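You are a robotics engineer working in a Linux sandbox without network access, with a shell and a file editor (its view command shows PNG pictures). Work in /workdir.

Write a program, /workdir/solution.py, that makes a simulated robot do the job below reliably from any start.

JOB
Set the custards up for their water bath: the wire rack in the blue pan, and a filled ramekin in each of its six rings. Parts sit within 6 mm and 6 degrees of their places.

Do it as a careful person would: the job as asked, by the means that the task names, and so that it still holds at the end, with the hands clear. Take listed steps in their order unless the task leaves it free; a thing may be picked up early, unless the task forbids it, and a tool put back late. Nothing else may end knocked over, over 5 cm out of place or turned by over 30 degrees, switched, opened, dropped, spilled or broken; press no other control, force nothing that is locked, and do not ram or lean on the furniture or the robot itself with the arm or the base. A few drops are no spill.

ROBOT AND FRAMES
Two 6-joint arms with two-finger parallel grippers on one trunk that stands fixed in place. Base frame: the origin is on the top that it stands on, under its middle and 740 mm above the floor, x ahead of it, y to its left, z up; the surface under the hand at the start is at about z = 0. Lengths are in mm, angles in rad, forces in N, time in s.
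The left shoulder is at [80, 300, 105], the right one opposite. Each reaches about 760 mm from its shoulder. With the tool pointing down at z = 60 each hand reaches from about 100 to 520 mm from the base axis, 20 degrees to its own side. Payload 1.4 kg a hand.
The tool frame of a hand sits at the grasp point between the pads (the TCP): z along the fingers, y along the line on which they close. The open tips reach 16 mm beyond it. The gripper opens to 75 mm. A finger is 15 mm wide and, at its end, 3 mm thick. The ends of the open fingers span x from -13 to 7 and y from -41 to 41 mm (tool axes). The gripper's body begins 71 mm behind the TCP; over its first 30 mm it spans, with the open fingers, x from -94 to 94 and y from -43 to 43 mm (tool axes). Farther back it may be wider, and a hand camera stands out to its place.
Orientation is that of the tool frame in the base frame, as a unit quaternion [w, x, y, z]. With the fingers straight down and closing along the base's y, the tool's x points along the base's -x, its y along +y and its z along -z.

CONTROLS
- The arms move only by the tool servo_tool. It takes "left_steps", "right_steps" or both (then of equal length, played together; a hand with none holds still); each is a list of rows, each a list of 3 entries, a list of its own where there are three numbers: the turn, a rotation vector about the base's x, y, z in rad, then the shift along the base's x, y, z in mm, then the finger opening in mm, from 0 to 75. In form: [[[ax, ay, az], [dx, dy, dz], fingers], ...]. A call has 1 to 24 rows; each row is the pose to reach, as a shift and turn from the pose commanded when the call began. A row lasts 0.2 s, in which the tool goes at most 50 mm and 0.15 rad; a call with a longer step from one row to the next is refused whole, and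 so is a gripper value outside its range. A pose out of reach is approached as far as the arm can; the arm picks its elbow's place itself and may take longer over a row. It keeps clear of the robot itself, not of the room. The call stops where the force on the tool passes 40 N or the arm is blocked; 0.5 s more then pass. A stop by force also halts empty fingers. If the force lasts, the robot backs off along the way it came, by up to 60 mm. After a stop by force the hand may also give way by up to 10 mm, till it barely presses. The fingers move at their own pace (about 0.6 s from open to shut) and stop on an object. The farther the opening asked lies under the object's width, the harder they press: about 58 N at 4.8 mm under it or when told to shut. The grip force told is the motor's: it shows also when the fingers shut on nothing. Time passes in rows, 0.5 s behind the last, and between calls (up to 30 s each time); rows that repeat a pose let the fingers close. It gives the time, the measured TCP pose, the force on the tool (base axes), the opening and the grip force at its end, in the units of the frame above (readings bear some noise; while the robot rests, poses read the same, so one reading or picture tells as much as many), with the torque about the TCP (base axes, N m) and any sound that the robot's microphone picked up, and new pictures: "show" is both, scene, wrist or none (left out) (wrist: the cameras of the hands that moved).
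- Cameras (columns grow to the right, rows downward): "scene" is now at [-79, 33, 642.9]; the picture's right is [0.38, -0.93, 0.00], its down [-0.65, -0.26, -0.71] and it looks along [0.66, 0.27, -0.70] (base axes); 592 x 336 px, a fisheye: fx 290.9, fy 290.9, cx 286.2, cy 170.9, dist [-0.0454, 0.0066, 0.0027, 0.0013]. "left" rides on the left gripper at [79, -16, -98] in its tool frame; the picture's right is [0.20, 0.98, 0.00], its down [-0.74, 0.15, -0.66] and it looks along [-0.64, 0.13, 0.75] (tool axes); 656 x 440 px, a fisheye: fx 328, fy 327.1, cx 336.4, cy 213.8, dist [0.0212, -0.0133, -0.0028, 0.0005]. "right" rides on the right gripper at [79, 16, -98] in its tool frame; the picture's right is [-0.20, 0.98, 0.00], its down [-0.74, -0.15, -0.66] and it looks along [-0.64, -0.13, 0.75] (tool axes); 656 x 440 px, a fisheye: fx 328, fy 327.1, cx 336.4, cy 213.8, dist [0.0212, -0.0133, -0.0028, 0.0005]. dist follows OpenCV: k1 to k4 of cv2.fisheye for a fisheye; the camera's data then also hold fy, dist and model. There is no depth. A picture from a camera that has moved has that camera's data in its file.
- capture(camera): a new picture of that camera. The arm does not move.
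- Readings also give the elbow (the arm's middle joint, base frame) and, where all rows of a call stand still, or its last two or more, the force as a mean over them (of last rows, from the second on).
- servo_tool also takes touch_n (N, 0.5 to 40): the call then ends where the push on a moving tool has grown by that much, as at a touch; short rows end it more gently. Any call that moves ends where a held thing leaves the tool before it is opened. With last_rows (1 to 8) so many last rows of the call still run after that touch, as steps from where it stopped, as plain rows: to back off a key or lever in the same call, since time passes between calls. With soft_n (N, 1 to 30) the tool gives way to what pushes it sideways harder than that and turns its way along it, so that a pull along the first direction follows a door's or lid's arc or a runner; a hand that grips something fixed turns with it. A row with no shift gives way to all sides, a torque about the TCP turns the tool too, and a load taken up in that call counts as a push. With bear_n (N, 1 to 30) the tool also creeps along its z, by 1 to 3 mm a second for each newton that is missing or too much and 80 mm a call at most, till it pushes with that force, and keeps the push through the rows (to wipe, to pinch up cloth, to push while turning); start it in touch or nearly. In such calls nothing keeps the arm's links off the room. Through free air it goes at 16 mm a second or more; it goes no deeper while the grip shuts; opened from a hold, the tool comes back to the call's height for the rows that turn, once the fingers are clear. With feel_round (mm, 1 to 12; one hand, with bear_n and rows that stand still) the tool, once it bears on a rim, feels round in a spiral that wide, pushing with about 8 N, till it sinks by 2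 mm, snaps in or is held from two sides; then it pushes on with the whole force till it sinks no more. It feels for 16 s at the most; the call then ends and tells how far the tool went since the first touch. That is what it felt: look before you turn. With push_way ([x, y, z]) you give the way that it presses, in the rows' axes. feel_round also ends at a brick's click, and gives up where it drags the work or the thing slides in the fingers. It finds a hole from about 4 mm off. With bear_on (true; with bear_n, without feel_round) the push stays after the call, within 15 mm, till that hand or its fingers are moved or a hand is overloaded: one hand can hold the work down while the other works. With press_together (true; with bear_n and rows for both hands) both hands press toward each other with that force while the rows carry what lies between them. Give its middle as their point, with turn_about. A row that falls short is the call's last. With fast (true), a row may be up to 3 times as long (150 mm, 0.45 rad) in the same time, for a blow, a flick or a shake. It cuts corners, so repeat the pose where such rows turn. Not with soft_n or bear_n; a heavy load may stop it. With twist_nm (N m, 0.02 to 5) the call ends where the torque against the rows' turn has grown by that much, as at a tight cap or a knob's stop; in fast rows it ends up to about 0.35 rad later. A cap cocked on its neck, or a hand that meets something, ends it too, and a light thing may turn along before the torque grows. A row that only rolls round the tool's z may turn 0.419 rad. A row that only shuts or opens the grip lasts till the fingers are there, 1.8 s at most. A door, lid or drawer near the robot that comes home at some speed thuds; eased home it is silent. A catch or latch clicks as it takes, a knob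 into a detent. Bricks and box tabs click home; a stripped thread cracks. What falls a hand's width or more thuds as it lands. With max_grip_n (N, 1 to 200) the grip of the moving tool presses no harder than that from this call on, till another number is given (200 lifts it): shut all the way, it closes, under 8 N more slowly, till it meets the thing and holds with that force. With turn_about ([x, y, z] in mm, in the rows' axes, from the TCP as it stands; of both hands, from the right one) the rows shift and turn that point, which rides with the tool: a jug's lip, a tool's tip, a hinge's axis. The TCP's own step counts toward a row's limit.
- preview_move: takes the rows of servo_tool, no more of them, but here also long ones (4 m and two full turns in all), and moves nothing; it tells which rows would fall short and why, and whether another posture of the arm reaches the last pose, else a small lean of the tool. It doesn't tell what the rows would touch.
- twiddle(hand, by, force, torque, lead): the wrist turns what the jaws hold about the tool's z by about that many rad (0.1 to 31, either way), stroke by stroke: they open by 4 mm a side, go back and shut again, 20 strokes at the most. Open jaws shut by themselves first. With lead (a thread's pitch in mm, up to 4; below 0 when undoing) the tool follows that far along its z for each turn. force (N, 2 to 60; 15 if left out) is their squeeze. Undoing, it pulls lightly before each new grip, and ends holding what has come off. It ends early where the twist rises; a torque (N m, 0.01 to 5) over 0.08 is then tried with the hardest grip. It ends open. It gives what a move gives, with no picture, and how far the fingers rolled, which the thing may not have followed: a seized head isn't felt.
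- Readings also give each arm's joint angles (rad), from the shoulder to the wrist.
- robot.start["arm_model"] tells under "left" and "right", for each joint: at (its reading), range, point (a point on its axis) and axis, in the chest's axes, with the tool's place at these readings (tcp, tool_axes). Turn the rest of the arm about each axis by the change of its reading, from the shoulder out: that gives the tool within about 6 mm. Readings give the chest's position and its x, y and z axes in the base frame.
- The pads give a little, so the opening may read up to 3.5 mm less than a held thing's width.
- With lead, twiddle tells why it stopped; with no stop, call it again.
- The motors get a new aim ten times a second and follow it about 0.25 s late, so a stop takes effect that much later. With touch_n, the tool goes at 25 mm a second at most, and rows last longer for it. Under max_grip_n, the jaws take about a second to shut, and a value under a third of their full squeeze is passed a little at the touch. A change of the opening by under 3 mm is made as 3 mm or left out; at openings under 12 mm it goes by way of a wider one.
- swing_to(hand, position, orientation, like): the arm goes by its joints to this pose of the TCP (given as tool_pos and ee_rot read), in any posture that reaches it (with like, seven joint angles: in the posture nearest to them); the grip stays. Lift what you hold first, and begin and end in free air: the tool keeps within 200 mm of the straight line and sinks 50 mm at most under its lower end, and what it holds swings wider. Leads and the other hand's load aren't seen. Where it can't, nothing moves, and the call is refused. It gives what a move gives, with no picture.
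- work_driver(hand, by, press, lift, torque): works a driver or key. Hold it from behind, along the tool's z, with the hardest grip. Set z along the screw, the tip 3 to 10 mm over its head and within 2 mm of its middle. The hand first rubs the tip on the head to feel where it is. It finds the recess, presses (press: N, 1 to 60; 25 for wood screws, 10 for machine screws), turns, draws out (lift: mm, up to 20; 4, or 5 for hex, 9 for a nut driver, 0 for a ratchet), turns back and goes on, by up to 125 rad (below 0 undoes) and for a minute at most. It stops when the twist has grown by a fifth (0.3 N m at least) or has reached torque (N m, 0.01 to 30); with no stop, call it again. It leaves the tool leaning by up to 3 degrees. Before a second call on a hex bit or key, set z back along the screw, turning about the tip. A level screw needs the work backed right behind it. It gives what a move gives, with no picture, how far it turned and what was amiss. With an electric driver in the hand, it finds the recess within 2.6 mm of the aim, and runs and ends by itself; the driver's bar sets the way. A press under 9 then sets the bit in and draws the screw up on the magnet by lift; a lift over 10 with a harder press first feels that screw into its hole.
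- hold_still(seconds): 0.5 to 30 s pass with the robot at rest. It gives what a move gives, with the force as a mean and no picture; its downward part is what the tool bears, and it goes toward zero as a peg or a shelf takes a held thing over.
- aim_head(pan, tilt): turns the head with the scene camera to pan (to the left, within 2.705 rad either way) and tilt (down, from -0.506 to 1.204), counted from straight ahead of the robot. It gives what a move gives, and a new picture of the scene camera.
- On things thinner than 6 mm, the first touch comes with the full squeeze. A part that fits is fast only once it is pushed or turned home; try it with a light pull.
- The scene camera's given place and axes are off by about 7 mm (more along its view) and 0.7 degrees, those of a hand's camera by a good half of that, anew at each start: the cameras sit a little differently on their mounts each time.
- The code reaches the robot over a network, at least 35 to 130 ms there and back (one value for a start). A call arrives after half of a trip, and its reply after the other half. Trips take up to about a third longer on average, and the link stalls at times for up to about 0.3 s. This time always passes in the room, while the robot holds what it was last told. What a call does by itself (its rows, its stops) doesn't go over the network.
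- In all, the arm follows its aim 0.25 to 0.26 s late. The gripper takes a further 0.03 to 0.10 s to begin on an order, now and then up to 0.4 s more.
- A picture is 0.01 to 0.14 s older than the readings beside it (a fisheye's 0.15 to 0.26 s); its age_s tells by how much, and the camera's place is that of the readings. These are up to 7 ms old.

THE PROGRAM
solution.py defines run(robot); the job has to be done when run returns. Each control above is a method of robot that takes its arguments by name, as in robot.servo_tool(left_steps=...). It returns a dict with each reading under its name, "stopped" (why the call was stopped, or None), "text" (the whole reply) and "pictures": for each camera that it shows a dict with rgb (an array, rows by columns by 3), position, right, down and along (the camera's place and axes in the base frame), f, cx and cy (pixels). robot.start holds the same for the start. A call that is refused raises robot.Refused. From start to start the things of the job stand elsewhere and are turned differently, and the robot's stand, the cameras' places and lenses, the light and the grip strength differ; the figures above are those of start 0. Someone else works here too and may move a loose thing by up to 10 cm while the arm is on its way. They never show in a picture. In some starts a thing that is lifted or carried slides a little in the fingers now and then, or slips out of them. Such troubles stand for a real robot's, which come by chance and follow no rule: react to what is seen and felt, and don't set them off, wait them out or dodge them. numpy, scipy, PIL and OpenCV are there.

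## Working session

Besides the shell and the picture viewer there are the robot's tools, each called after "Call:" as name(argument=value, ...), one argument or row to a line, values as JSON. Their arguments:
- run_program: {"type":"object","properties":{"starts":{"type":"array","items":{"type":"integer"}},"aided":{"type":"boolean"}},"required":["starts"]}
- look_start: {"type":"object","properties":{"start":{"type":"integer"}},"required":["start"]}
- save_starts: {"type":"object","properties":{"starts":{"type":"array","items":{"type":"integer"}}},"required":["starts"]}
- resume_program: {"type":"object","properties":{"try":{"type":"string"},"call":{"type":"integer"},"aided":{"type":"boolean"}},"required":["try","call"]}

Start 0 reads:
time_s: 0.0
left_tool_pos: [396.9, 296.7, 126.1]
left_ee_rot: [-0.007, 0.001, 1.0, -0.002]
left_contact_force: [-0.6, -1.4, -0.1]
left_torque: [-0.01, 0.0, 0.02]
left_grip_width: 75.0
left_grasp_force: 0.0
left_joint angles: [0.007, 0.443, 0.0, 1.281, 1.433, 1.567, 0.005]
left_elbow: [193.0, 299.0, 343.9]
right_tool_pos: [397.0, -296.4, 121.5]
right_ee_rot: [-0.012, 0.0, 1.0, 0.003]
right_contact_force: [0.8, 0.3, 0.2]
right_torque: [-0.01, -0.04, 0.0]
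right_grip_width: 75.0
right_grasp_force: 0.1
right_joint angles: [0.007, 0.452, 0.0, 1.286, 1.428, 1.566, 0.007]
right_elbow: [194.9, -299.2, 343.1]
chest position: [-0.1, -0.0, 105.0]
chest axes: [[1.0, 0.0, 0.0], [0.0, 1.0, 0.0], [0.0, 0.0, 1.0]]
head pan, tilt: [0.386, 0.778]
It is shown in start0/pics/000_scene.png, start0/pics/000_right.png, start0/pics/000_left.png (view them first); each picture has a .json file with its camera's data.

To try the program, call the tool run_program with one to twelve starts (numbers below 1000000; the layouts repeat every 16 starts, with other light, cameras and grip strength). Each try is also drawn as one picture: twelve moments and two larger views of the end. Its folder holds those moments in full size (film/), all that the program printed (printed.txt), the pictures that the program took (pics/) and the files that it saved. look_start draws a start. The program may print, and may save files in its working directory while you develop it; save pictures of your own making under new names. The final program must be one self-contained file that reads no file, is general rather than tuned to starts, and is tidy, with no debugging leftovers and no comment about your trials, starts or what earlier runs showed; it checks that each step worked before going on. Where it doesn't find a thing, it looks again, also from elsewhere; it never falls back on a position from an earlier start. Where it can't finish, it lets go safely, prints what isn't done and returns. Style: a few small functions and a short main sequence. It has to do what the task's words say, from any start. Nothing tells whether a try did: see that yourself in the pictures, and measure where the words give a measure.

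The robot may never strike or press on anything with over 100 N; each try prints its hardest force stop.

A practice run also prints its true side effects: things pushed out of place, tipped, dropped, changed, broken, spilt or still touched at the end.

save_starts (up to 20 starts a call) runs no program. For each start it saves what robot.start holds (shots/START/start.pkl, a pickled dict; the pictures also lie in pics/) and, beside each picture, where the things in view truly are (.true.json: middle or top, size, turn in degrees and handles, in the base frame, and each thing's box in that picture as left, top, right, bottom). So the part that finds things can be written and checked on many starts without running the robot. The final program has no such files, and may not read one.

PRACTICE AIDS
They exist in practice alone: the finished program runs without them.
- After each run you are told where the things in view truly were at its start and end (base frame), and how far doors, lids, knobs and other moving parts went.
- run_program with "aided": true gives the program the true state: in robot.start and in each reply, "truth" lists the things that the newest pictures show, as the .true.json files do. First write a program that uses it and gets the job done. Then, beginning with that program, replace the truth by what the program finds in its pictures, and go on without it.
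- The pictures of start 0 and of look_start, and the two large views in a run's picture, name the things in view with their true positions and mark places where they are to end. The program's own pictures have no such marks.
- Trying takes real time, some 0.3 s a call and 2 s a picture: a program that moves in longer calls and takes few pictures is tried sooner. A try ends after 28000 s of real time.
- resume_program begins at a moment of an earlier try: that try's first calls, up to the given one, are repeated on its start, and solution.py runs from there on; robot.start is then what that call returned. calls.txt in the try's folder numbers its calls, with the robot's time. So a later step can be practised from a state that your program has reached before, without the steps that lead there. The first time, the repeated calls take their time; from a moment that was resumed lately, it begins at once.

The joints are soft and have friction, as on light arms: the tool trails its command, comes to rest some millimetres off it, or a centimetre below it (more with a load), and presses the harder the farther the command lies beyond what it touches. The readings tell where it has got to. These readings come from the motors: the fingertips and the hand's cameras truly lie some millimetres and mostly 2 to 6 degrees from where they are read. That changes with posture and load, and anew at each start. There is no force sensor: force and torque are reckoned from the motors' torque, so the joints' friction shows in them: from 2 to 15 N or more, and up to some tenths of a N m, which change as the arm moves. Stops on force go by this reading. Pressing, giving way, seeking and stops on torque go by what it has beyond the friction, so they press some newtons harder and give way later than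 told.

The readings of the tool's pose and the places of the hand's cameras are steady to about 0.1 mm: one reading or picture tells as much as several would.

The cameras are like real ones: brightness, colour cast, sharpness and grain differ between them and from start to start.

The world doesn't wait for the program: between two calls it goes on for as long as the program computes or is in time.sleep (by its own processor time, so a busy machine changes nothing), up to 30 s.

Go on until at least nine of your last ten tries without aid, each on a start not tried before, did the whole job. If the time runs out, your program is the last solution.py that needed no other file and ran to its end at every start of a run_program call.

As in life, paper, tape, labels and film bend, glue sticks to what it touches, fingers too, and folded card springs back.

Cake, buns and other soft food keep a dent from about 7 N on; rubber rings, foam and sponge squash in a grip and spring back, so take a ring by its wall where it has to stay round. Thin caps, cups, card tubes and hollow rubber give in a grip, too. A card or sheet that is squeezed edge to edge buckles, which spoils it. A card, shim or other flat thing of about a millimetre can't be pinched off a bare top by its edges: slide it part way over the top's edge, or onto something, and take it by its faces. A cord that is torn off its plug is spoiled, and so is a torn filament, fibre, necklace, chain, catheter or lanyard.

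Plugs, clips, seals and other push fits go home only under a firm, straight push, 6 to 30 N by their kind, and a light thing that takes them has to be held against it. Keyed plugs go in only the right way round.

```bash
cd /workdir && ls -laR . | head -50 && cat start0/pics/*.json; nproc; free -g; python3 -c "import cv2, numpy, scipy; print(cv2.__version__, numpy.__version__, scipy.__version__)"; python3 --version
```

```text
.:
total 16
drwxr-xr-x  4 agent agent 4096 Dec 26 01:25 .
drwxr-xr-x 22 root  root  4096 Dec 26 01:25 ..
drwxr-xr-x  2 agent agent 4096 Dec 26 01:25 pics
drwxr-xr-x  3 agent agent 4096 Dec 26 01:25 start0

./pics:
total 8
drwxr-xr-x 2 agent agent 4096 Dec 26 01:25 .
drwxr-xr-x 4 agent agent 4096 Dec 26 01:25 ..

./start0:
total 12
drwxr-xr-x 3 agent agent 4096 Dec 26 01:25 .
drwxr-xr-x 4 agent agent 4096 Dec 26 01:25 ..
drwxr-xr-x 2 agent agent 4096 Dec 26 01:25 pics

./start0/pics:
total 1004
drwxr-xr-x 2 agent agent   4096 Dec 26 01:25 .
drwxr-xr-x 3 agent agent   4096 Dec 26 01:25 ..
-rw-r--r-- 1 agent agent    273 Jan  1  1970 000_left.json
-rw-r--r-- 1 agent agent 410762 Jan  1  1970 000_left.png
-rw-r--r-- 1 agent agent    273 Jan  1  1970 000_right.json
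-rw-r--r-- 1 agent agent 331621 Jan  1  1970 000_right.png
-rw-r--r-- 1 agent agent    270 Jan  1  1970 000_scene.json
-rw-r--r-- 1 agent agent 261164 Jan  1  1970 000_scene.png
{"position": [320.3, 281.3, 225.4], "right": [-0.2017, 0.9795, -0.0025], "down": [0.7482, 0.1557, 0.6449], "along": [0.6321, 0.1282, -0.7642], "f": 328.0, "cx": 336.4, "cy": 213.8, "fy": 327.1, "dist": [0.0212, -0.0133, -0.0028, 0.0005], "model": "fisheye", "age_s": 0.216}{"position": [320.8, -279.8, 221.3], "right": [0.2032, 0.9791, -0.0008], "down": [0.7549, -0.1561, 0.6369], "along": [0.6235, -0.13, -0.7709], "f": 328.0, "cx": 336.4, "cy": 213.8, "fy": 327.1, "dist": [0.0212, -0.0133, -0.0028, 0.0005], "model": "fisheye", "age_s": 0.186}{"position": [-79.0, 33.0, 642.9], "right": [0.3769, -0.9263, 0.0], "down": [-0.6501, -0.2645, -0.7123], "along": [0.6598, 0.2685, -0.7019], "f": 290.9, "cx": 286.2, "cy": 170.9, "fy": 290.9, "dist": [-0.0454, 0.0066, 0.0027, 0.0013], "model": "fisheye", "age_s": 0.217}2
               total        used        free      shared  buff/cache   available
Mem:               3           0           3           0           0           3
Swap:              0           0           0
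4.12.0 2.3.5 1.16.1
Python 3.13.15
```

View /workdir/start0/pics/000_scene.png

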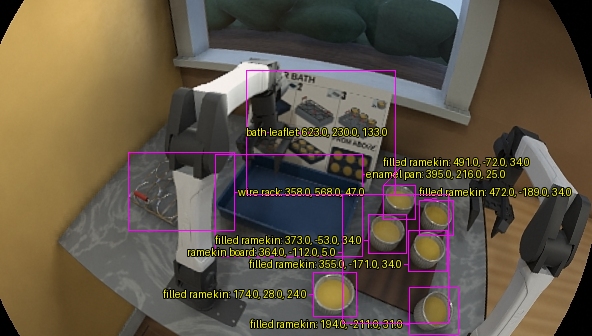

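View /workdir/start0/pics/000_right.png

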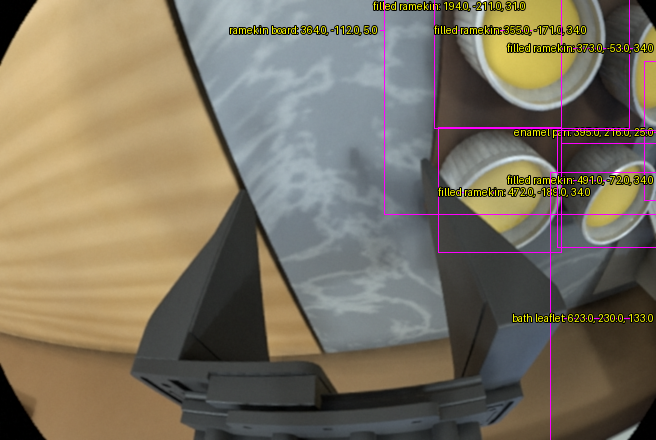

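View /workdir/start0/pics/000_left.png

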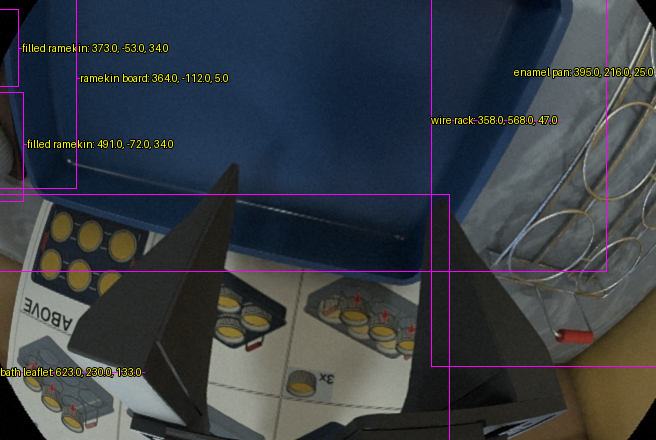

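Call:
save_starts(
  starts=[0,1,2,3,4,5,6,7,8,9,10,11,12,13,14,15],
)

```text
shots/0: start.pkl, pics/000_scene.true.json, pics/000_right.true.json, pics/000_left.true.json
shots/1: start.pkl, pics/000_scene.true.json, pics/000_right.true.json, pics/000_left.true.json
shots/2: start.pkl, pics/000_scene.true.json, pics/000_right.true.json, pics/000_left.true.json
shots/3: start.pkl, pics/000_scene.true.json, pics/000_right.true.json, pics/000_left.true.json
shots/4: start.pkl, pics/000_scene.true.json, pics/000_right.true.json, pics/000_left.true.json
shots/5: start.pkl, pics/000_scene.true.json, pics/000_right.true.json, pics/000_left.true.json
shots/6: start.pkl, pics/000_scene.true.json, pics/000_right.true.json, pics/000_left.true.json
shots/7: start.pkl, pics/000_scene.true.json, pics/000_right.true.json, pics/000_left.true.json
shots/8: start.pkl, pics/000_scene.true.json, pics/000_right.true.json, pics/000_left.true.json
shots/9: start.pkl, pics/000_scene.true.json, pics/000_right.true.json, pics/000_left.true.json
shots/10: start.pkl, pics/000_scene.true.json, pics/000_right.true.json, pics/000_left.true.json
shots/11: start.pkl, pics/000_scene.true.json, pics/000_right.true.json, pics/000_left.true.json
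shots/12: start.pkl, pics/000_scene.true.json, pics/000_right.true.json, pics/000_left.true.json
shots/13: start.pkl, pics/000_scene.true.json, pics/000_right.true.json, pics/000_left.true.json
shots/14: start.pkl, pics/000_scene.true.json, pics/000_right.true.json, pics/000_left.true.json
shots/15: start.pkl, pics/000_scene.true.json, pics/000_right.true.json, pics/000_left.true.json
```

Call:
look_start(
  start=1,
)

```text
time_s: 0.0
left_tool_pos: [396.3, 296.5, 116.6]
left_ee_rot: [-0.008, 0.0, 1.0, -0.003]
left_contact_force: [-0.2, -0.1, 0.4]
left_torque: [-0.05, 0.02, 0.03]
left_grip_width: 75.1
left_grasp_force: 0.0
left_joint angles: [0.007, 0.438, 0.0, 1.325, 1.395, 1.566, 0.007]
left_elbow: [192.3, 299.0, 344.1]
right_tool_pos: [398.1, -297.0, 121.6]
right_ee_rot: [-0.011, 0.002, 1.0, 0.002]
right_contact_force: [0.7, -0.1, 0.4]
right_torque: [0.0, -0.01, 0.0]
right_grip_width: 75.1
right_grasp_force: 0.1
right_joint angles: [0.005, 0.454, 0.0, 1.285, 1.424, 1.567, 0.009]
right_elbow: [196.0, -298.9, 342.1]
chest position: [0.2, -0.0, 104.9]
chest axes: [[1.0, 0.0, 0.0], [0.0, 1.0, 0.0], [0.0, 0.0, 1.0]]
head pan, tilt: [0.279, 0.798]
pictures: runs/002_start1/pics/000_scene.png, runs/002_start1/pics/000_right.png, runs/002_start1/pics/000_left.png
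```

```bash
cd /workdir && ls -R shots/0 runs; cat shots/0/pics/000_scene.true.json; echo; python3 -c "
import pickle
d=pickle.load(open('shots/0/start.pkl','rb'))
for k,v in d.items():
    if k=='pictures':
        for c,p in v.items(): print(c,{kk:(vv.shape if kk=='rgb' else vv) for kk,vv in p.items()})
    else: print(k,':',v)
"
```

```text
runs:
002_start1

runs/002_start1:
pics

runs/002_start1/pics:
000_left.json
000_left.png
000_right.json
000_right.png
000_scene.json
000_scene.png

shots/0:
pics
start.pkl

shots/0/pics:
000_left.json
000_left.png
000_left.true.json
000_right.json
000_right.png
000_right.true.json
000_scene.json
000_scene.png
000_scene.true.json
{"time_s": 0.0, "things": [{"name": "enamel pan", "centre": [395.0, 216.0, 25.0], "size": [336.0, 226.0, 50.0], "yaw": -91.0, "tilt": 0, "foot_top_z": [0.0, 50.0], "box": [215, 154, 362, 256]}, {"name": "wire rack", "centre": [358.0, 568.0, 47.0], "size": [325.0, 210.0, 94.0], "yaw": -3.0, "tilt": 0, "foot_top_z": [0.0, 95.0], "handles": [[202.0, 576.0, 88.0], [513.0, 559.0, 88.0]], "box": [128, 152, 234, 230]}, {"name": "filled ramekin", "centre": [194.0, -211.0, 31.0], "size": [88.0, 88.0, 49.0], "yaw": -54.0, "tilt": 11, "foot_top_z": [-5.0, 67.0], "box": [409, 287, 458, 334]}, {"name": "filled ramekin", "centre": [355.0, -171.0, 34.0], "size": [88.0, 88.0, 49.0], "yaw": -76.0, "tilt": 0, "foot_top_z": [10.0, 59.0], "box": [408, 230, 447, 271]}, {"name": "filled ramekin", "centre": [472.0, -189.0, 34.0], "size": [88.0, 88.0, 49.0], "yaw": -53.0, "tilt": 0, "foot_top_z": [10.0, 59.0], "box": [419, 200, 453, 235]}, {"name": "filled ramekin", "centre": [174.0, 28.0, 24.0], "size": [88.0, 88.0, 49.0], "yaw": -96.0, "tilt": 0, "foot_top_z": [0.0, 49.0], "box": [313, 272, 356, 316]}, {"name": "filled ramekin",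 "centre": [373.0, -53.0, 34.0], "size": [88.0, 88.0, 49.0], "yaw": -7.0, "tilt": 0, "foot_top_z": [10.0, 59.0], "box": [368, 214, 406, 253]}, {"name": "filled ramekin", "centre": [491.0, -72.0, 34.0], "size": [88.0, 88.0, 49.0], "yaw": 16.0, "tilt": 0, "foot_top_z": [10.0, 59.0], "box": [383, 185, 415, 219]}, {"name": "ramekin board", "centre": [364.0, -112.0, 5.0], "size": [210.0, 325.0, 10.0], "yaw": -99.0, "tilt": 0, "foot_top_z": [0.0, 10.0], "box": [342, 194, 448, 323]}, {"name": "bath leaflet", "centre": [623.0, 230.0, 133.0], "size": [420.0, 193.0, 265.0], "yaw": -90.0, "tilt": 0, "foot_top_z": [0.0, 265.0], "box": [246, 70, 395, 194]}]}
stopped : None
text : time_s: 0.0
left_tool_pos: [396.9, 296.7, 126.1]
left_ee_rot: [-0.007, 0.001, 1.0, -0.002]
left_contact_force: [-0.6, -1.4, -0.1]
left_torque: [-0.01, 0.0, 0.02]
left_grip_width: 75.0
left_grasp_force: 0.0
left_joint angles: [0.007, 0.443, 0.0, 1.281, 1.433, 1.567, 0.005]
left_elbow: [193.0, 299.0, 343.9]
right_tool_pos: [397.0, -296.4, 121.5]
right_ee_rot: [-0.012, 0.0, 1.0, 0.003]
right_contact_force: [0.8, 0.3, 0.2]
right_torque: [-0.01, -0.04, 0.0]
right_grip_width: 75.0
right_grasp_force: 0.1
right_joint angles: [0.007, 0.452, 0.0, 1.286, 1.428, 1.566, 0.007]
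right_elbow: [194.9, -299.2, 343.1]
chest position: [-0.1, -0.0, 105.0]
chest axes: [[1.0, 0.0, 0.0], [0.0, 1.0, 0.0], [0.0, 0.0, 1.0]]
head pan, tilt: [0.386, 0.778]
time_s : 0.0
left_tool_pos : [396.9, 296.7, 126.1]
left_ee_rot : [-0.007, 0.001, 1.0, -0.002]
left_contact_force : [-0.6, -1.4, -0.1]
left_torque : [-0.01, 0.0, 0.02]
left_grip_width : 75.0
left_grasp_force : 0.0
left_joint angles : [0.007, 0.443, 0.0, 1.281, 1.433, 1.567, 0.005]
left_elbow : [193.0, 299.0, 343.9]
right_tool_pos : [397.0, -296.4, 121.5]
right_ee_rot : [-0.012, 0.0, 1.0, 0.003]
right_contact_force : [0.8, 0.3, 0.2]
right_torque : [-0.01, -0.04, 0.0]
right_grip_width : 75.0
right_grasp_force : 0.1
right_joint angles : [0.007, 0.452, 0.0, 1.286, 1.428, 1.566, 0.007]
right_elbow : [194.9, -299.2, 343.1]
chest position : [-0.1, -0.0, 105.0]
chest axes : [[1.0, 0.0, 0.0], [0.0, 1.0, 0.0], [0.0, 0.0, 1.0]]
head pan, tilt : [0.386, 0.778]
scene {'position': array([-79. ,  33. , 642.9]), 'right': array([ 0.3769, -0.9263,  0.    ]), 'down': array([-0.6501, -0.2645, -0.7123]), 'along': array([ 0.6598,  0.2685, -0.7019]), 'f': 290.9, 'cx': 286.2, 'cy': 170.9, 'fy': 290.9, 'dist': array([-0.0454,  0.0066,  0.0027,  0.0013]), 'model': 'fisheye', 'age_s': 0.217, 'rgb': (336, 592, 3)}
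right {'position': array([ 320.8, -279.8,  221.3]), 'right': array([ 2.032e-01,  9.791e-01, -8.000e-04]), 'down': array([ 0.7549, -0.1561,  0.6369]), 'along': array([ 0.6235, -0.13  , -0.7709]), 'f': 328.0, 'cx': 336.4, 'cy': 213.8, 'fy': 327.1, 'dist': array([ 0.0212, -0.0133, -0.0028,  0.0005]), 'model': 'fisheye', 'age_s': 0.186, 'rgb': (440, 656, 3)}
left {'position': array([320.3, 281.3, 225.4]), 'right': array([-0.2017,  0.9795, -0.0025]), 'down': array([0.7482, 0.1557, 0.6449]), 'along': array([ 0.6321,  0.1282, -0.7642]), 'f': 328.0, 'cx': 336.4, 'cy': 213.8, 'fy': 327.1, 'dist': array([ 0.0212, -0.0133, -0.0028,  0.0005]), 'model': 'fisheye', 'age_s': 0.216, 'rgb': (440, 656, 3)}
arm_model : {'left': {'at': [0.00681, 0.44244, 0.0, 1.28037, 1.43239, 1.56661, 0.00541], 'range': [[-2.58309, 3.01942], [-1.53589, 2.05949], [0.0, 0.0], [0.03491, 3.05433], [-1.53589, 1.53589], [0.03491, 3.10669], [-2.05949, 2.05949]], 'point': [[60.0, 300.0, -40.9], [80.0, 299.8, 0.0], [80.0, 299.8, 0.0], [193.0, 299.1, 238.6], [444.3, 297.3, 260.8], [482.8, 297.1, 186.2], [442.8, 297.2, 151.5]], 'axis': [[0.0, 0.0, -1.0], [0.0069, 1.0, 0.0], [0.0, 0.0, 0.0], [0.0069, 1.0, 0.0], [0.0069, 1.0, 0.0], [0.9999, -0.0069, -0.0138], [0.0138, 0.0041, 0.9999]], 'slides': [False, False, False, False, False, False, False], 'tcp': [397.0, 296.7, 21.1], 'tool_axes': [[-0.9999, 0.0014, 0.0138], [0.0013, 1.0, -0.0042], [-0.0138, -0.0041, -0.9999]]}, 'right': {'at': [0.00663, 0.45187, 0.0, 1.28683, 1.4275, 1.56504, 0.00716], 'range': [[-2.58309, 3.01942], [-1.53589, 2.05949], [0.0, 0.0], [0.03491, 3.05433], [-1.53589, 1.53589], [0.03491, 3.10669], [-2.05949, 2.05949]], 'point': [[60.0, -300.0, -40.9], [80.0, -299.8, 0.0], [80.0, -299.8, 0.0], [195.3, -299.1, 237.5], [446.9, -297.4, 255.7], [484.5, -297.2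, 180.8], [444.2, -297.2, 146.5]], 'axis': [[0.0, 0.0, 1.0], [-0.0067, 1.0, 0.0], [0.0, 0.0, 0.0], [-0.0067, 1.0, 0.0], [-0.0067, 1.0, 0.0], [-0.9997, -0.0067, 0.0247], [-0.0247, 0.0056, -0.9997]], 'slides': [False, False, False, False, False, False, False], 'tcp': [396.9, -296.5, 16.6], 'tool_axes': [[-0.9997, 0.0004, 0.0247], [0.0006, 1.0, 0.0056], [-0.0247, 0.0056, -0.9997]]}}
```

View /workdir/runs/002_start1/pics/000_scene.png

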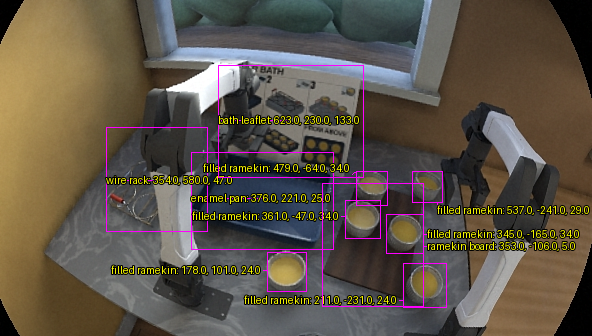

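```bash
cd /workdir && cat > tab.py <<'E'
import json,pickle,sys
for s in range(16):
    th={}
    for c in ['scene','left','right']:
        for t in json.load(open(f'shots/{s}/pics/000_{c}.true.json'))['things']:
            th[(t['name'],tuple(t['centre']))]=t
    d=pickle.load(open(f'shots/{s}/start.pkl','rb'))
    print('---',s,d['left_tool_pos'],d['right_tool_pos'],d['head pan, tilt'],d['pictures']['scene']['position'],d['pictures']['scene']['f'],d['pictures']['scene']['rgb'].shape,d['pictures']['left']['f'],d['pictures']['left']['rgb'].shape)
    for k in sorted(th):
        t=th[k]; print('  ',t['name'],t['centre'],t['size'],t['yaw'],t['tilt'],t['foot_top_z'],t.get('handles',''))
E
python3 tab.py
python3 - <<'E'
import cv2,numpy as np
for k in range(2):
    ims=[cv2.resize(cv2.imread(f'/workdir/shots/{s}/pics/000_scene.png'),(592,336)) for s in range(8*k,8*k+8)]
    rows=[np.hstack(ims[i:i+2]) for i in range(0,8,2)]
    cv2.imwrite(f'/workdir/pics/m{k}.png',np.vstack(rows))
E
```

```text
--- 0 [396.9, 296.7, 126.1] [397.0, -296.4, 121.5] [0.386, 0.778] [-79.   33.  642.9] 290.9 (336, 592, 3) 328.0 (440, 656, 3)
   bath leaflet [623.0, 230.0, 133.0] [420.0, 193.0, 265.0] -90.0 0 [0.0, 265.0] 
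   enamel pan [395.0, 216.0, 25.0] [336.0, 226.0, 50.0] -91.0 0 [0.0, 50.0] 
   filled ramekin [174.0, 28.0, 24.0] [88.0, 88.0, 49.0] -96.0 0 [0.0, 49.0] 
   filled ramekin [194.0, -211.0, 31.0] [88.0, 88.0, 49.0] -54.0 11 [-5.0, 67.0] 
   filled ramekin [355.0, -171.0, 34.0] [88.0, 88.0, 49.0] -76.0 0 [10.0, 59.0] 
   filled ramekin [373.0, -53.0, 34.0] [88.0, 88.0, 49.0] -7.0 0 [10.0, 59.0] 
   filled ramekin [472.0, -189.0, 34.0] [88.0, 88.0, 49.0] -53.0 0 [10.0, 59.0] 
   filled ramekin [491.0, -72.0, 34.0] [88.0, 88.0, 49.0] 16.0 0 [10.0, 59.0] 
   ramekin board [364.0, -112.0, 5.0] [210.0, 325.0, 10.0] -99.0 0 [0.0, 10.0] 
   wire rack [358.0, 568.0, 47.0] [325.0, 210.0, 94.0] -3.0 0 [0.0, 95.0] [[202.0, 576.0, 88.0], [513.0, 559.0, 88.0]]
--- 1 [396.3, 296.5, 116.6] [398.1, -297.0, 121.6] [0.279, 0.798] [-76.8  23.8 641.2] 290.9 (336, 592, 3) 328.0 (440, 656, 3)
   bath leaflet [623.0, 230.0, 133.0] [420.0, 193.0, 265.0] -90.0 0 [0.0, 265.0] 
   enamel pan [376.0, 221.0, 25.0] [336.0, 226.0, 50.0] -89.0 0 [0.0, 50.0] 
   filled ramekin [178.0, 101.0, 24.0] [88.0, 88.0, 49.0] 7.0 0 [0.0, 49.0] 
   filled ramekin [211.0, -231.0, 24.0] [88.0, 88.0, 49.0] -176.0 0 [0.0, 49.0] 
   filled ramekin [345.0, -165.0, 34.0] [88.0, 88.0, 49.0] -75.0 0 [10.0, 59.0] 
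   filled ramekin [361.0, -47.0, 34.0] [88.0, 88.0, 49.0] -6.0 0 [10.0, 59.0] 
   filled ramekin [479.0, -64.0, 34.0] [88.0, 88.0, 49.0] 17.0 0 [10.0, 59.0] 
   filled ramekin [537.0, -241.0, 29.0] [88.0, 88.0, 49.0] 157.0 8 [-2.0, 60.0] 
   ramekin board [353.0, -106.0, 5.0] [210.0, 325.0, 10.0] -98.0 0 [0.0, 10.0] 
   wire rack [354.0, 580.0, 47.0] [325.0, 210.0, 94.0] -5.0 0 [0.0, 95.0] [[199.0, 593.0, 88.0], [509.0, 568.0, 88.0]]
--- 2 [397.1, 296.4, 125.6] [398.9, -297.0, 121.6] [0.269, 1.201] [-103.3   15.7  611.6] 290.9 (336, 592, 3) 328.0 (440, 656, 3)
   bath leaflet [630.0, 223.0, 133.0] [420.0, 193.0, 265.0] -89.0 0 [0.0, 265.0] 
   enamel pan [369.0, 240.0, 25.0] [336.0, 226.0, 50.0] -88.0 0 [0.0, 50.0] 
   filled ramekin [165.0, -206.0, 30.0] [88.0, 88.0, 49.0] 12.0 9 [-3.0, 62.0] 
   filled ramekin [188.0, 108.0, 24.0] [88.0, 88.0, 49.0] -96.0 0 [0.0, 49.0] 
   filled ramekin [326.0, -152.0, 34.0] [88.0, 88.0, 49.0] -75.0 0 [10.0, 59.0] 
   filled ramekin [344.0, -35.0, 34.0] [88.0, 88.0, 49.0] -6.0 0 [10.0, 59.0] 
   filled ramekin [468.0, -247.0, 30.0] [88.0, 88.0, 49.0] 55.0 9 [-4.0, 64.0] 
   filled ramekin [528.0, -106.0, 30.0] [88.0, 88.0, 49.0] -141.0 9 [-4.0, 64.0] 
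   ramekin board [335.0, -93.0, 5.0] [210.0, 325.0, 10.0] -98.0 0 [0.0, 10.0] 
   wire rack [353.0, 549.0, 47.0] [325.0, 210.0, 94.0] 0.0 0 [0.0, 95.0] [[197.0, 550.0, 88.0], [509.0, 548.0, 88.0]]
--- 3 [397.3, 296.7, 108.8] [396.7, -296.7, 121.9] [0.623, 1.009] [-100.4   42.9  624.2] 290.9 (336, 592, 3) 328.0 (440, 656, 3)
   bath leaflet [623.0, 230.0, 133.0] [420.0, 193.0, 265.0] -90.0 0 [0.0, 265.0] 
   enamel pan [370.0, 217.0, 25.0] [336.0, 226.0, 50.0] -89.0 0 [0.0, 50.0] 
   filled ramekin [227.0, -235.0, 30.0] [88.0, 88.0, 49.0] -98.0 9 [-1.0, 61.0] 
   filled ramekin [242.0, -38.0, 34.0] [88.0, 88.0, 49.0] -25.0 0 [10.0, 59.0] 
   filled ramekin [338.0, -238.0, 30.0] [88.0, 88.0, 49.0] 91.0 9 [-2.0, 62.0] 
   filled ramekin [360.0, -47.0, 34.0] [88.0, 88.0, 49.0] -2.0 0 [10.0, 59.0] 
   filled ramekin [479.0, -55.0, 34.0] [88.0, 88.0, 49.0] 21.0 0 [10.0, 59.0] 
   filled ramekin [509.0, -221.0, 34.0] [88.0, 88.0, 49.0] 65.0 0 [10.0, 59.0] 
   ramekin board [356.0, -106.0, 5.0] [210.0, 325.0, 10.0] -94.0 0 [0.0, 10.0] 
   wire rack [341.0, 539.0, 47.0] [325.0, 210.0, 94.0] 5.0 0 [0.0, 95.0] [[186.0, 526.0, 88.0], [497.0, 552.0, 88.0]]
--- 4 [397.1, 296.7, 120.6] [393.4, -296.9, 123.8] [0.517, 0.988] [-93.7  37.6 623.8] 290.9 (336, 592, 3) 328.0 (440, 656, 3)
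   bath leaflet [627.0, 212.0, 133.0] [420.0, 193.0, 265.0] -91.0 0 [0.0, 265.0] 
   enamel pan [389.0, 224.0, 25.0] [336.0, 226.0, 50.0] -90.0 0 [0.0, 50.0] 
   filled ramekin [126.0, 8.0, 24.0] [88.0, 88.0, 49.0] 7.0 0 [0.0, 49.0] 
   filled ramekin [181.0, -256.0, 24.0] [88.0, 88.0, 49.0] 100.0 0 [0.0, 49.0] 
   filled ramekin [337.0, -42.0, 34.0] [88.0, 88.0, 49.0] 4.0 0 [10.0, 59.0] 
   filled ramekin [385.0, -153.0, 34.0] [88.0, 88.0, 49.0] -1.0 0 [10.0, 59.0] 
   filled ramekin [494.0, -64.0, 34.0] [88.0, 88.0, 49.0] 174.0 0 [10.0, 59.0] 
   filled ramekin [539.0, -187.0, 30.0] [88.0, 88.0, 49.0] 67.0 8 [-3.0, 62.0] 
   ramekin board [339.0, -102.0, 5.0] [210.0, 325.0, 10.0] -88.0 0 [0.0, 10.0] 
   wire rack [344.0, 558.0, 47.0] [325.0, 210.0, 94.0] 5.0 0 [0.0, 95.0] [[189.0, 544.0, 88.0], [499.0, 572.0, 88.0]]
--- 5 [397.4, 297.0, 123.9] [396.1, -296.6, 122.1] [0.351, 0.744] [-76.3  30.7 645.9] 290.9 (336, 592, 3) 328.0 (440, 656, 3)
   bath leaflet [628.0, 245.0, 133.0] [420.0, 193.0, 265.0] -91.0 0 [0.0, 265.0] 
   enamel pan [391.0, 242.0, 25.0] [336.0, 226.0, 50.0] -89.0 0 [0.0, 50.0] 
   filled ramekin [191.0, -228.0, 30.0] [88.0, 88.0, 49.0] -33.0 10 [-3.0, 63.0] 
   filled ramekin [233.0, -8.0, 34.0] [88.0, 88.0, 49.0] -95.0 0 [10.0, 59.0] 
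   filled ramekin [354.0, -242.0, 30.0] [88.0, 88.0, 49.0] -84.0 9 [-2.0, 61.0] 
   filled ramekin [371.0, -46.0, 34.0] [88.0, 88.0, 49.0] 0.0 0 [10.0, 59.0] 
   filled ramekin [490.0, -50.0, 34.0] [88.0, 88.0, 49.0] 23.0 0 [10.0, 59.0] 
   filled ramekin [542.0, -225.0, 31.0] [88.0, 88.0, 49.0] 31.0 12 [-5.0, 67.0] 
   ramekin board [369.0, -105.0, 5.0] [210.0, 325.0, 10.0] -92.0 0 [0.0, 10.0] 
   wire rack [344.0, 550.0, 47.0] [325.0, 210.0, 94.0] 1.0 0 [0.0, 95.0] [[188.0, 547.0, 88.0], [500.0, 554.0, 88.0]]
--- 6 [396.9, 297.1, 124.9] [397.2, -296.6, 121.6] [0.25, 1.196] [-102.7   14.7  611.7] 290.9 (336, 592, 3) 328.0 (440, 656, 3)
   bath leaflet [623.0, 230.0, 133.0] [420.0, 193.0, 265.0] -90.0 0 [0.0, 265.0] 
   enamel pan [391.0, 218.0, 25.0] [336.0, 226.0, 50.0] -90.0 0 [0.0, 50.0] 
   filled ramekin [173.0, 19.0, 29.0] [88.0, 88.0, 49.0] -34.0 9 [-2.0, 61.0] 
   filled ramekin [249.0, -154.0, 34.0] [88.0, 88.0, 49.0] -90.0 0 [10.0, 59.0] 
   filled ramekin [368.0, -154.0, 34.0] [88.0, 88.0, 49.0] -67.0 0 [10.0, 59.0] 
   filled ramekin [368.0, -36.0, 34.0] [88.0, 88.0, 49.0] 2.0 0 [10.0, 59.0] 
   filled ramekin [487.0, -36.0, 34.0] [88.0, 88.0, 49.0] 25.0 0 [10.0, 59.0] 
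   filled ramekin [496.0, -234.0, 29.0] [88.0, 88.0, 49.0] 12.0 8 [-2.0, 61.0] 
   ramekin board [368.0, -95.0, 5.0] [210.0, 325.0, 10.0] -90.0 0 [0.0, 10.0] 
   wire rack [346.0, 577.0, 47.0] [325.0, 210.0, 94.0] -5.0 0 [0.0, 95.0] [[191.0, 591.0, 88.0], [502.0, 563.0, 88.0]]
--- 7 [396.9, 297.1, 128.7] [396.9, -297.1, 121.6] [0.585, 0.827] [-89.3  46.8 638.7] 290.9 (336, 592, 3) 328.0 (440, 656, 3)
   bath leaflet [573.0, 180.0, 133.0] [420.0, 193.0, 265.0] -90.0 0 [0.0, 265.0] 
   enamel pan [329.0, 200.0, 25.0] [336.0, 226.0, 50.0] -87.0 0 [0.0, 50.0] 
   filled ramekin [210.0, -229.0, 34.0] [88.0, 88.0, 49.0] 158.0 0 [10.0, 59.0] 
   filled ramekin [227.0, -79.0, 34.0] [88.0, 88.0, 49.0] -28.0 0 [10.0, 59.0] 
   filled ramekin [343.0, -223.0, 34.0] [88.0, 88.0, 49.0] 165.0 0 [10.0, 59.0] 
   filled ramekin [345.0, -93.0, 34.0] [88.0, 88.0, 49.0] -5.0 0 [10.0, 59.0] 
   filled ramekin [463.0, -107.0, 34.0] [88.0, 88.0, 49.0] 18.0 0 [10.0, 59.0] 
   filled ramekin [465.0, -261.0, 34.0] [88.0, 88.0, 49.0] -111.0 0 [10.0, 59.0] 
   ramekin board [338.0, -152.0, 5.0] [210.0, 325.0, 10.0] -97.0 0 [0.0, 10.0] 
   wire rack [328.0, 522.0, 47.0] [325.0, 210.0, 94.0] 3.0 0 [0.0, 95.0] [[172.0, 513.0, 88.0], [484.0, 531.0, 88.0]]
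--- 8 [397.0, 296.8, 121.7] [395.3, -296.4, 124.9] [-0.016, 0.935] [-81.6  -1.3 629.8] 290.9 (336, 592, 3) 328.0 (440, 656, 3)
   bath leaflet [609.0, 232.0, 133.0] [420.0, 193.0, 265.0] -88.0 0 [0.0, 265.0] 
   enamel pan [372.0, 227.0, 25.0] [336.0, 226.0, 50.0] -89.0 0 [0.0, 50.0] 
   filled ramekin [155.0, -192.0, 31.0] [88.0, 88.0, 49.0] -168.0 11 [-3.0, 64.0] 
   filled ramekin [219.0, -52.0, 34.0] [88.0, 88.0, 49.0] -21.0 0 [10.0, 59.0] 
   filled ramekin [338.0, -52.0, 34.0] [88.0, 88.0, 49.0] 2.0 0 [10.0, 59.0] 
   filled ramekin [408.0, -235.0, 31.0] [88.0, 88.0, 49.0] 175.0 11 [-2.0, 64.0] 
   filled ramekin [534.0, -227.0, 29.0] [88.0, 88.0, 49.0] -128.0 8 [-2.0, 61.0] 
   filled ramekin [544.0, -68.0, 24.0] [88.0, 88.0, 49.0] -13.0 0 [0.0, 49.0] 
   ramekin board [338.0, -111.0, 5.0] [210.0, 325.0, 10.0] -90.0 0 [0.0, 10.0] 
   wire rack [383.0, 575.0, 47.0] [325.0, 210.0, 94.0] -1.0 0 [0.0, 95.0] [[227.0, 577.0, 88.0], [539.0, 573.0, 88.0]]
--- 9 [397.5, 296.8, 102.4] [395.9, -296.7, 130.4] [-0.154, 1.04] [-89.6 -10.9 622. ] 290.9 (336, 592, 3) 328.0 (440, 656, 3)
   bath leaflet [623.0, 230.0, 133.0] [420.0, 193.0, 265.0] -90.0 0 [0.0, 265.0] 
   enamel pan [386.0, 235.0, 25.0] [336.0, 226.0, 50.0] -86.0 0 [0.0, 50.0] 
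   filled ramekin [129.0, 4.0, 29.0] [88.0, 88.0, 49.0] -28.0 8 [-3.0, 62.0] 
   filled ramekin [154.0, -203.0, 31.0] [88.0, 88.0, 49.0] -103.0 11 [-5.0, 67.0] 
   filled ramekin [292.0, -192.0, 34.0] [88.0, 88.0, 49.0] -127.0 0 [10.0, 59.0] 
   filled ramekin [329.0, -27.0, 34.0] [88.0, 88.0, 49.0] 4.0 0 [10.0, 59.0] 
   filled ramekin [447.0, -22.0, 34.0] [88.0, 88.0, 49.0] 27.0 0 [10.0, 59.0] 
   filled ramekin [480.0, -151.0, 34.0] [88.0, 88.0, 49.0] -6.0 0 [10.0, 59.0] 
   ramekin board [331.0, -86.0, 5.0] [210.0, 325.0, 10.0] -88.0 0 [0.0, 10.0] 
   wire rack [414.0, 566.0, 47.0] [325.0, 210.0, 94.0] 0.0 0 [0.0, 95.0] [[258.0, 566.0, 88.0], [570.0, 566.0, 88.0]]
--- 10 [396.6, 296.7, 116.9] [396.6, -296.8, 121.6] [0.295, 0.759] [-75.3  25.6 644.6] 290.9 (336, 592, 3) 328.0 (440, 656, 3)
   bath leaflet [623.0, 230.0, 133.0] [420.0, 193.0, 265.0] -90.0 0 [0.0, 265.0] 
   enamel pan [373.0, 244.0, 25.0] [336.0, 226.0, 50.0] -95.0 0 [0.0, 50.0] 
   filled ramekin [140.0, 11.0, 30.0] [88.0, 88.0, 49.0] 41.0 9 [-4.0, 63.0] 
   filled ramekin [163.0, -135.0, 32.0] [88.0, 88.0, 49.0] 86.0 13 [-3.0, 66.0] 
   filled ramekin [335.0, -31.0, 34.0] [88.0, 88.0, 49.0] 5.0 0 [10.0, 59.0] 
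   filled ramekin [340.0, -150.0, 34.0] [88.0, 88.0, 49.0] -64.0 0 [10.0, 59.0] 
   filled ramekin [499.0, -212.0, 30.0] [88.0, 88.0, 49.0] 144.0 10 [-4.0, 65.0] 
   filled ramekin [524.0, -53.0, 30.0] [88.0, 88.0, 49.0] 150.0 10 [-4.0, 65.0] 
   ramekin board [338.0, -90.0, 5.0] [210.0, 325.0, 10.0] -87.0 0 [0.0, 10.0] 
   wire rack [340.0, 570.0, 47.0] [325.0, 210.0, 94.0] -8.0 0 [0.0, 95.0] [[185.0, 592.0, 88.0], [494.0, 548.0, 88.0]]
--- 11 [396.9, 296.7, 125.7] [396.6, -296.7, 122.0] [0.602, 1.145] [-107.8   35.8  615. ] 290.9 (336, 592, 3) 328.0 (440, 656, 3)
   bath leaflet [573.0, 180.0, 133.0] [420.0, 193.0, 265.0] -90.0 0 [0.0, 265.0] 
   enamel pan [338.0, 166.0, 25.0] [336.0, 226.0, 50.0] -88.0 0 [0.0, 50.0] 
   filled ramekin [133.0, 44.0, 24.0] [88.0, 88.0, 49.0] 116.0 0 [0.0, 49.0] 
   filled ramekin [163.0, -94.0, 34.0] [88.0, 88.0, 49.0] -92.0 0 [10.0, 59.0] 
   filled ramekin [318.0, -204.0, 34.0] [88.0, 88.0, 49.0] -67.0 0 [10.0, 59.0] 
   filled ramekin [318.0, -86.0, 34.0] [88.0, 88.0, 49.0] 2.0 0 [10.0, 59.0] 
   filled ramekin [453.0, -113.0, 34.0] [88.0, 88.0, 49.0] -163.0 0 [10.0, 59.0] 
   filled ramekin [490.0, -236.0, 33.0] [88.0, 88.0, 49.0] 177.0 14 [-2.0, 67.0] 
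   ramekin board [318.0, -145.0, 5.0] [210.0, 325.0, 10.0] -90.0 0 [0.0, 10.0] 
   wire rack [299.0, 530.0, 47.0] [325.0, 210.0, 94.0] -5.0 0 [0.0, 95.0] [[144.0, 544.0, 88.0], [454.0, 516.0, 88.0]]
--- 12 [397.0, 296.8, 126.5] [396.6, -296.5, 122.5] [-0.147, 1.068] [-91.5 -10.1 620. ] 290.9 (336, 592, 3) 328.0 (440, 656, 3)
   bath leaflet [623.0, 230.0, 133.0] [420.0, 193.0, 265.0] -90.0 0 [0.0, 265.0] 
   enamel pan [374.0, 209.0, 25.0] [336.0, 226.0, 50.0] -90.0 0 [0.0, 50.0] 
   filled ramekin [192.0, -230.0, 30.0] [88.0, 88.0, 49.0] -34.0 9 [-4.0, 63.0] 
   filled ramekin [232.0, -34.0, 34.0] [88.0, 88.0, 49.0] -21.0 0 [10.0, 59.0] 
   filled ramekin [351.0, -34.0, 34.0] [88.0, 88.0, 49.0] 2.0 0 [10.0, 59.0] 
   filled ramekin [364.0, -245.0, 24.0] [88.0, 88.0, 49.0] -92.0 0 [0.0, 49.0] 
   filled ramekin [469.0, -33.0, 34.0] [88.0, 88.0, 49.0] 25.0 0 [10.0, 59.0] 
   filled ramekin [474.0, -187.0, 34.0] [88.0, 88.0, 49.0] -178.0 0 [10.0, 59.0] 
   ramekin board [351.0, -93.0, 5.0] [210.0, 325.0, 10.0] -90.0 0 [0.0, 10.0] 
   wire rack [362.0, 578.0, 47.0] [325.0, 210.0, 94.0] -1.0 0 [0.0, 95.0] [[206.0, 582.0, 88.0], [518.0, 575.0, 88.0]]
--- 13 [392.7, 296.7, 117.5] [397.2, -296.8, 122.1] [0.311, 0.85] [-80.4  25.5 636.7] 290.9 (336, 592, 3) 328.0 (440, 656, 3)
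   bath leaflet [599.0, 234.0, 133.0] [420.0, 193.0, 265.0] -91.0 0 [0.0, 265.0] 
   enamel pan [368.0, 230.0, 25.0] [336.0, 226.0, 50.0] -90.0 0 [0.0, 50.0] 
   filled ramekin [155.0, -164.0, 24.0] [88.0, 88.0, 49.0] 94.0 0 [0.0, 49.0] 
   filled ramekin [259.0, -16.0, 34.0] [88.0, 88.0, 49.0] 34.0 0 [10.0, 59.0] 
   filled ramekin [388.0, -151.0, 34.0] [88.0, 88.0, 49.0] -70.0 0 [10.0, 59.0] 
   filled ramekin [394.0, -32.0, 34.0] [88.0, 88.0, 49.0] -1.0 0 [10.0, 59.0] 
   filled ramekin [513.0, -38.0, 34.0] [88.0, 88.0, 49.0] 22.0 0 [10.0, 59.0] 
   filled ramekin [519.0, -218.0, 32.0] [88.0, 88.0, 49.0] -81.0 13 [-3.0, 67.0] 
   ramekin board [391.0, -92.0, 5.0] [210.0, 325.0, 10.0] -93.0 0 [0.0, 10.0] 
   wire rack [371.0, 572.0, 47.0] [325.0, 210.0, 94.0] -2.0 0 [0.0, 95.0] [[215.0, 579.0, 88.0], [527.0, 566.0, 88.0]]
--- 14 [397.1, 296.7, 123.7] [398.6, -296.7, 121.8] [0.56, 0.915] [-92.5  42.4 631.4] 290.9 (336, 592, 3) 328.0 (440, 656, 3)
   bath leaflet [631.0, 242.0, 133.0] [420.0, 193.0, 265.0] -91.0 0 [0.0, 265.0] 
   enamel pan [376.0, 243.0, 25.0] [336.0, 226.0, 50.0] -89.0 0 [0.0, 50.0] 
   filled ramekin [206.0, -15.0, 30.0] [88.0, 88.0, 49.0] 62.0 10 [-4.0, 64.0] 
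   filled ramekin [302.0, -207.0, 34.0] [88.0, 88.0, 49.0] 145.0 0 [10.0, 59.0] 
   filled ramekin [397.0, -46.0, 34.0] [88.0, 88.0, 49.0] 4.0 0 [10.0, 59.0] 
   filled ramekin [433.0, -197.0, 34.0] [88.0, 88.0, 49.0] 9.0 0 [10.0, 59.0] 
   filled ramekin [589.0, -175.0, 30.0] [88.0, 88.0, 49.0] -179.0 10 [-1.0, 62.0] 
   filled ramekin [599.0, -66.0, 24.0] [88.0, 88.0, 49.0] -10.0 0 [0.0, 49.0] 
   ramekin board [398.0, -105.0, 5.0] [210.0, 325.0, 10.0] -88.0 0 [0.0, 10.0] 
   wire rack [346.0, 551.0, 47.0] [325.0, 210.0, 94.0] 5.0 0 [0.0, 95.0] [[191.0, 536.0, 88.0], [502.0, 565.0, 88.0]]
--- 15 [398.1, 296.2, 111.7] [396.8, -296.4, 122.1] [0.099, 1.122] [-95.1   6.5 616.5] 290.9 (336, 592, 3) 328.0 (440, 656, 3)
   bath leaflet [627.0, 219.0, 133.0] [420.0, 193.0, 265.0] -89.0 0 [0.0, 265.0] 
   enamel pan [377.0, 248.0, 25.0] [336.0, 226.0, 50.0] -92.0 0 [0.0, 50.0] 
   filled ramekin [123.0, -24.0, 24.0] [88.0, 88.0, 49.0] 88.0 0 [0.0, 49.0] 
   filled ramekin [228.0, -181.0, 34.0] [88.0, 88.0, 49.0] -84.0 0 [10.0, 59.0] 
   filled ramekin [333.0, -49.0, 34.0] [88.0, 88.0, 49.0] 8.0 0 [10.0, 59.0] 
   filled ramekin [383.0, -180.0, 34.0] [88.0, 88.0, 49.0] -66.0 0 [10.0, 59.0] 
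   filled ramekin [451.0, -36.0, 34.0] [88.0, 88.0, 49.0] 31.0 0 [10.0, 59.0] 
   filled ramekin [530.0, -181.0, 31.0] [88.0, 88.0, 49.0] -84.0 11 [-1.0, 64.0] 
   ramekin board [340.0, -108.0, 5.0] [210.0, 325.0, 10.0] -84.0 0 [0.0, 10.0] 
   wire rack [370.0, 565.0, 47.0] [325.0, 210.0, 94.0] 2.0 0 [0.0, 95.0] [[214.0, 561.0, 88.0], [526.0, 570.0, 88.0]]
```

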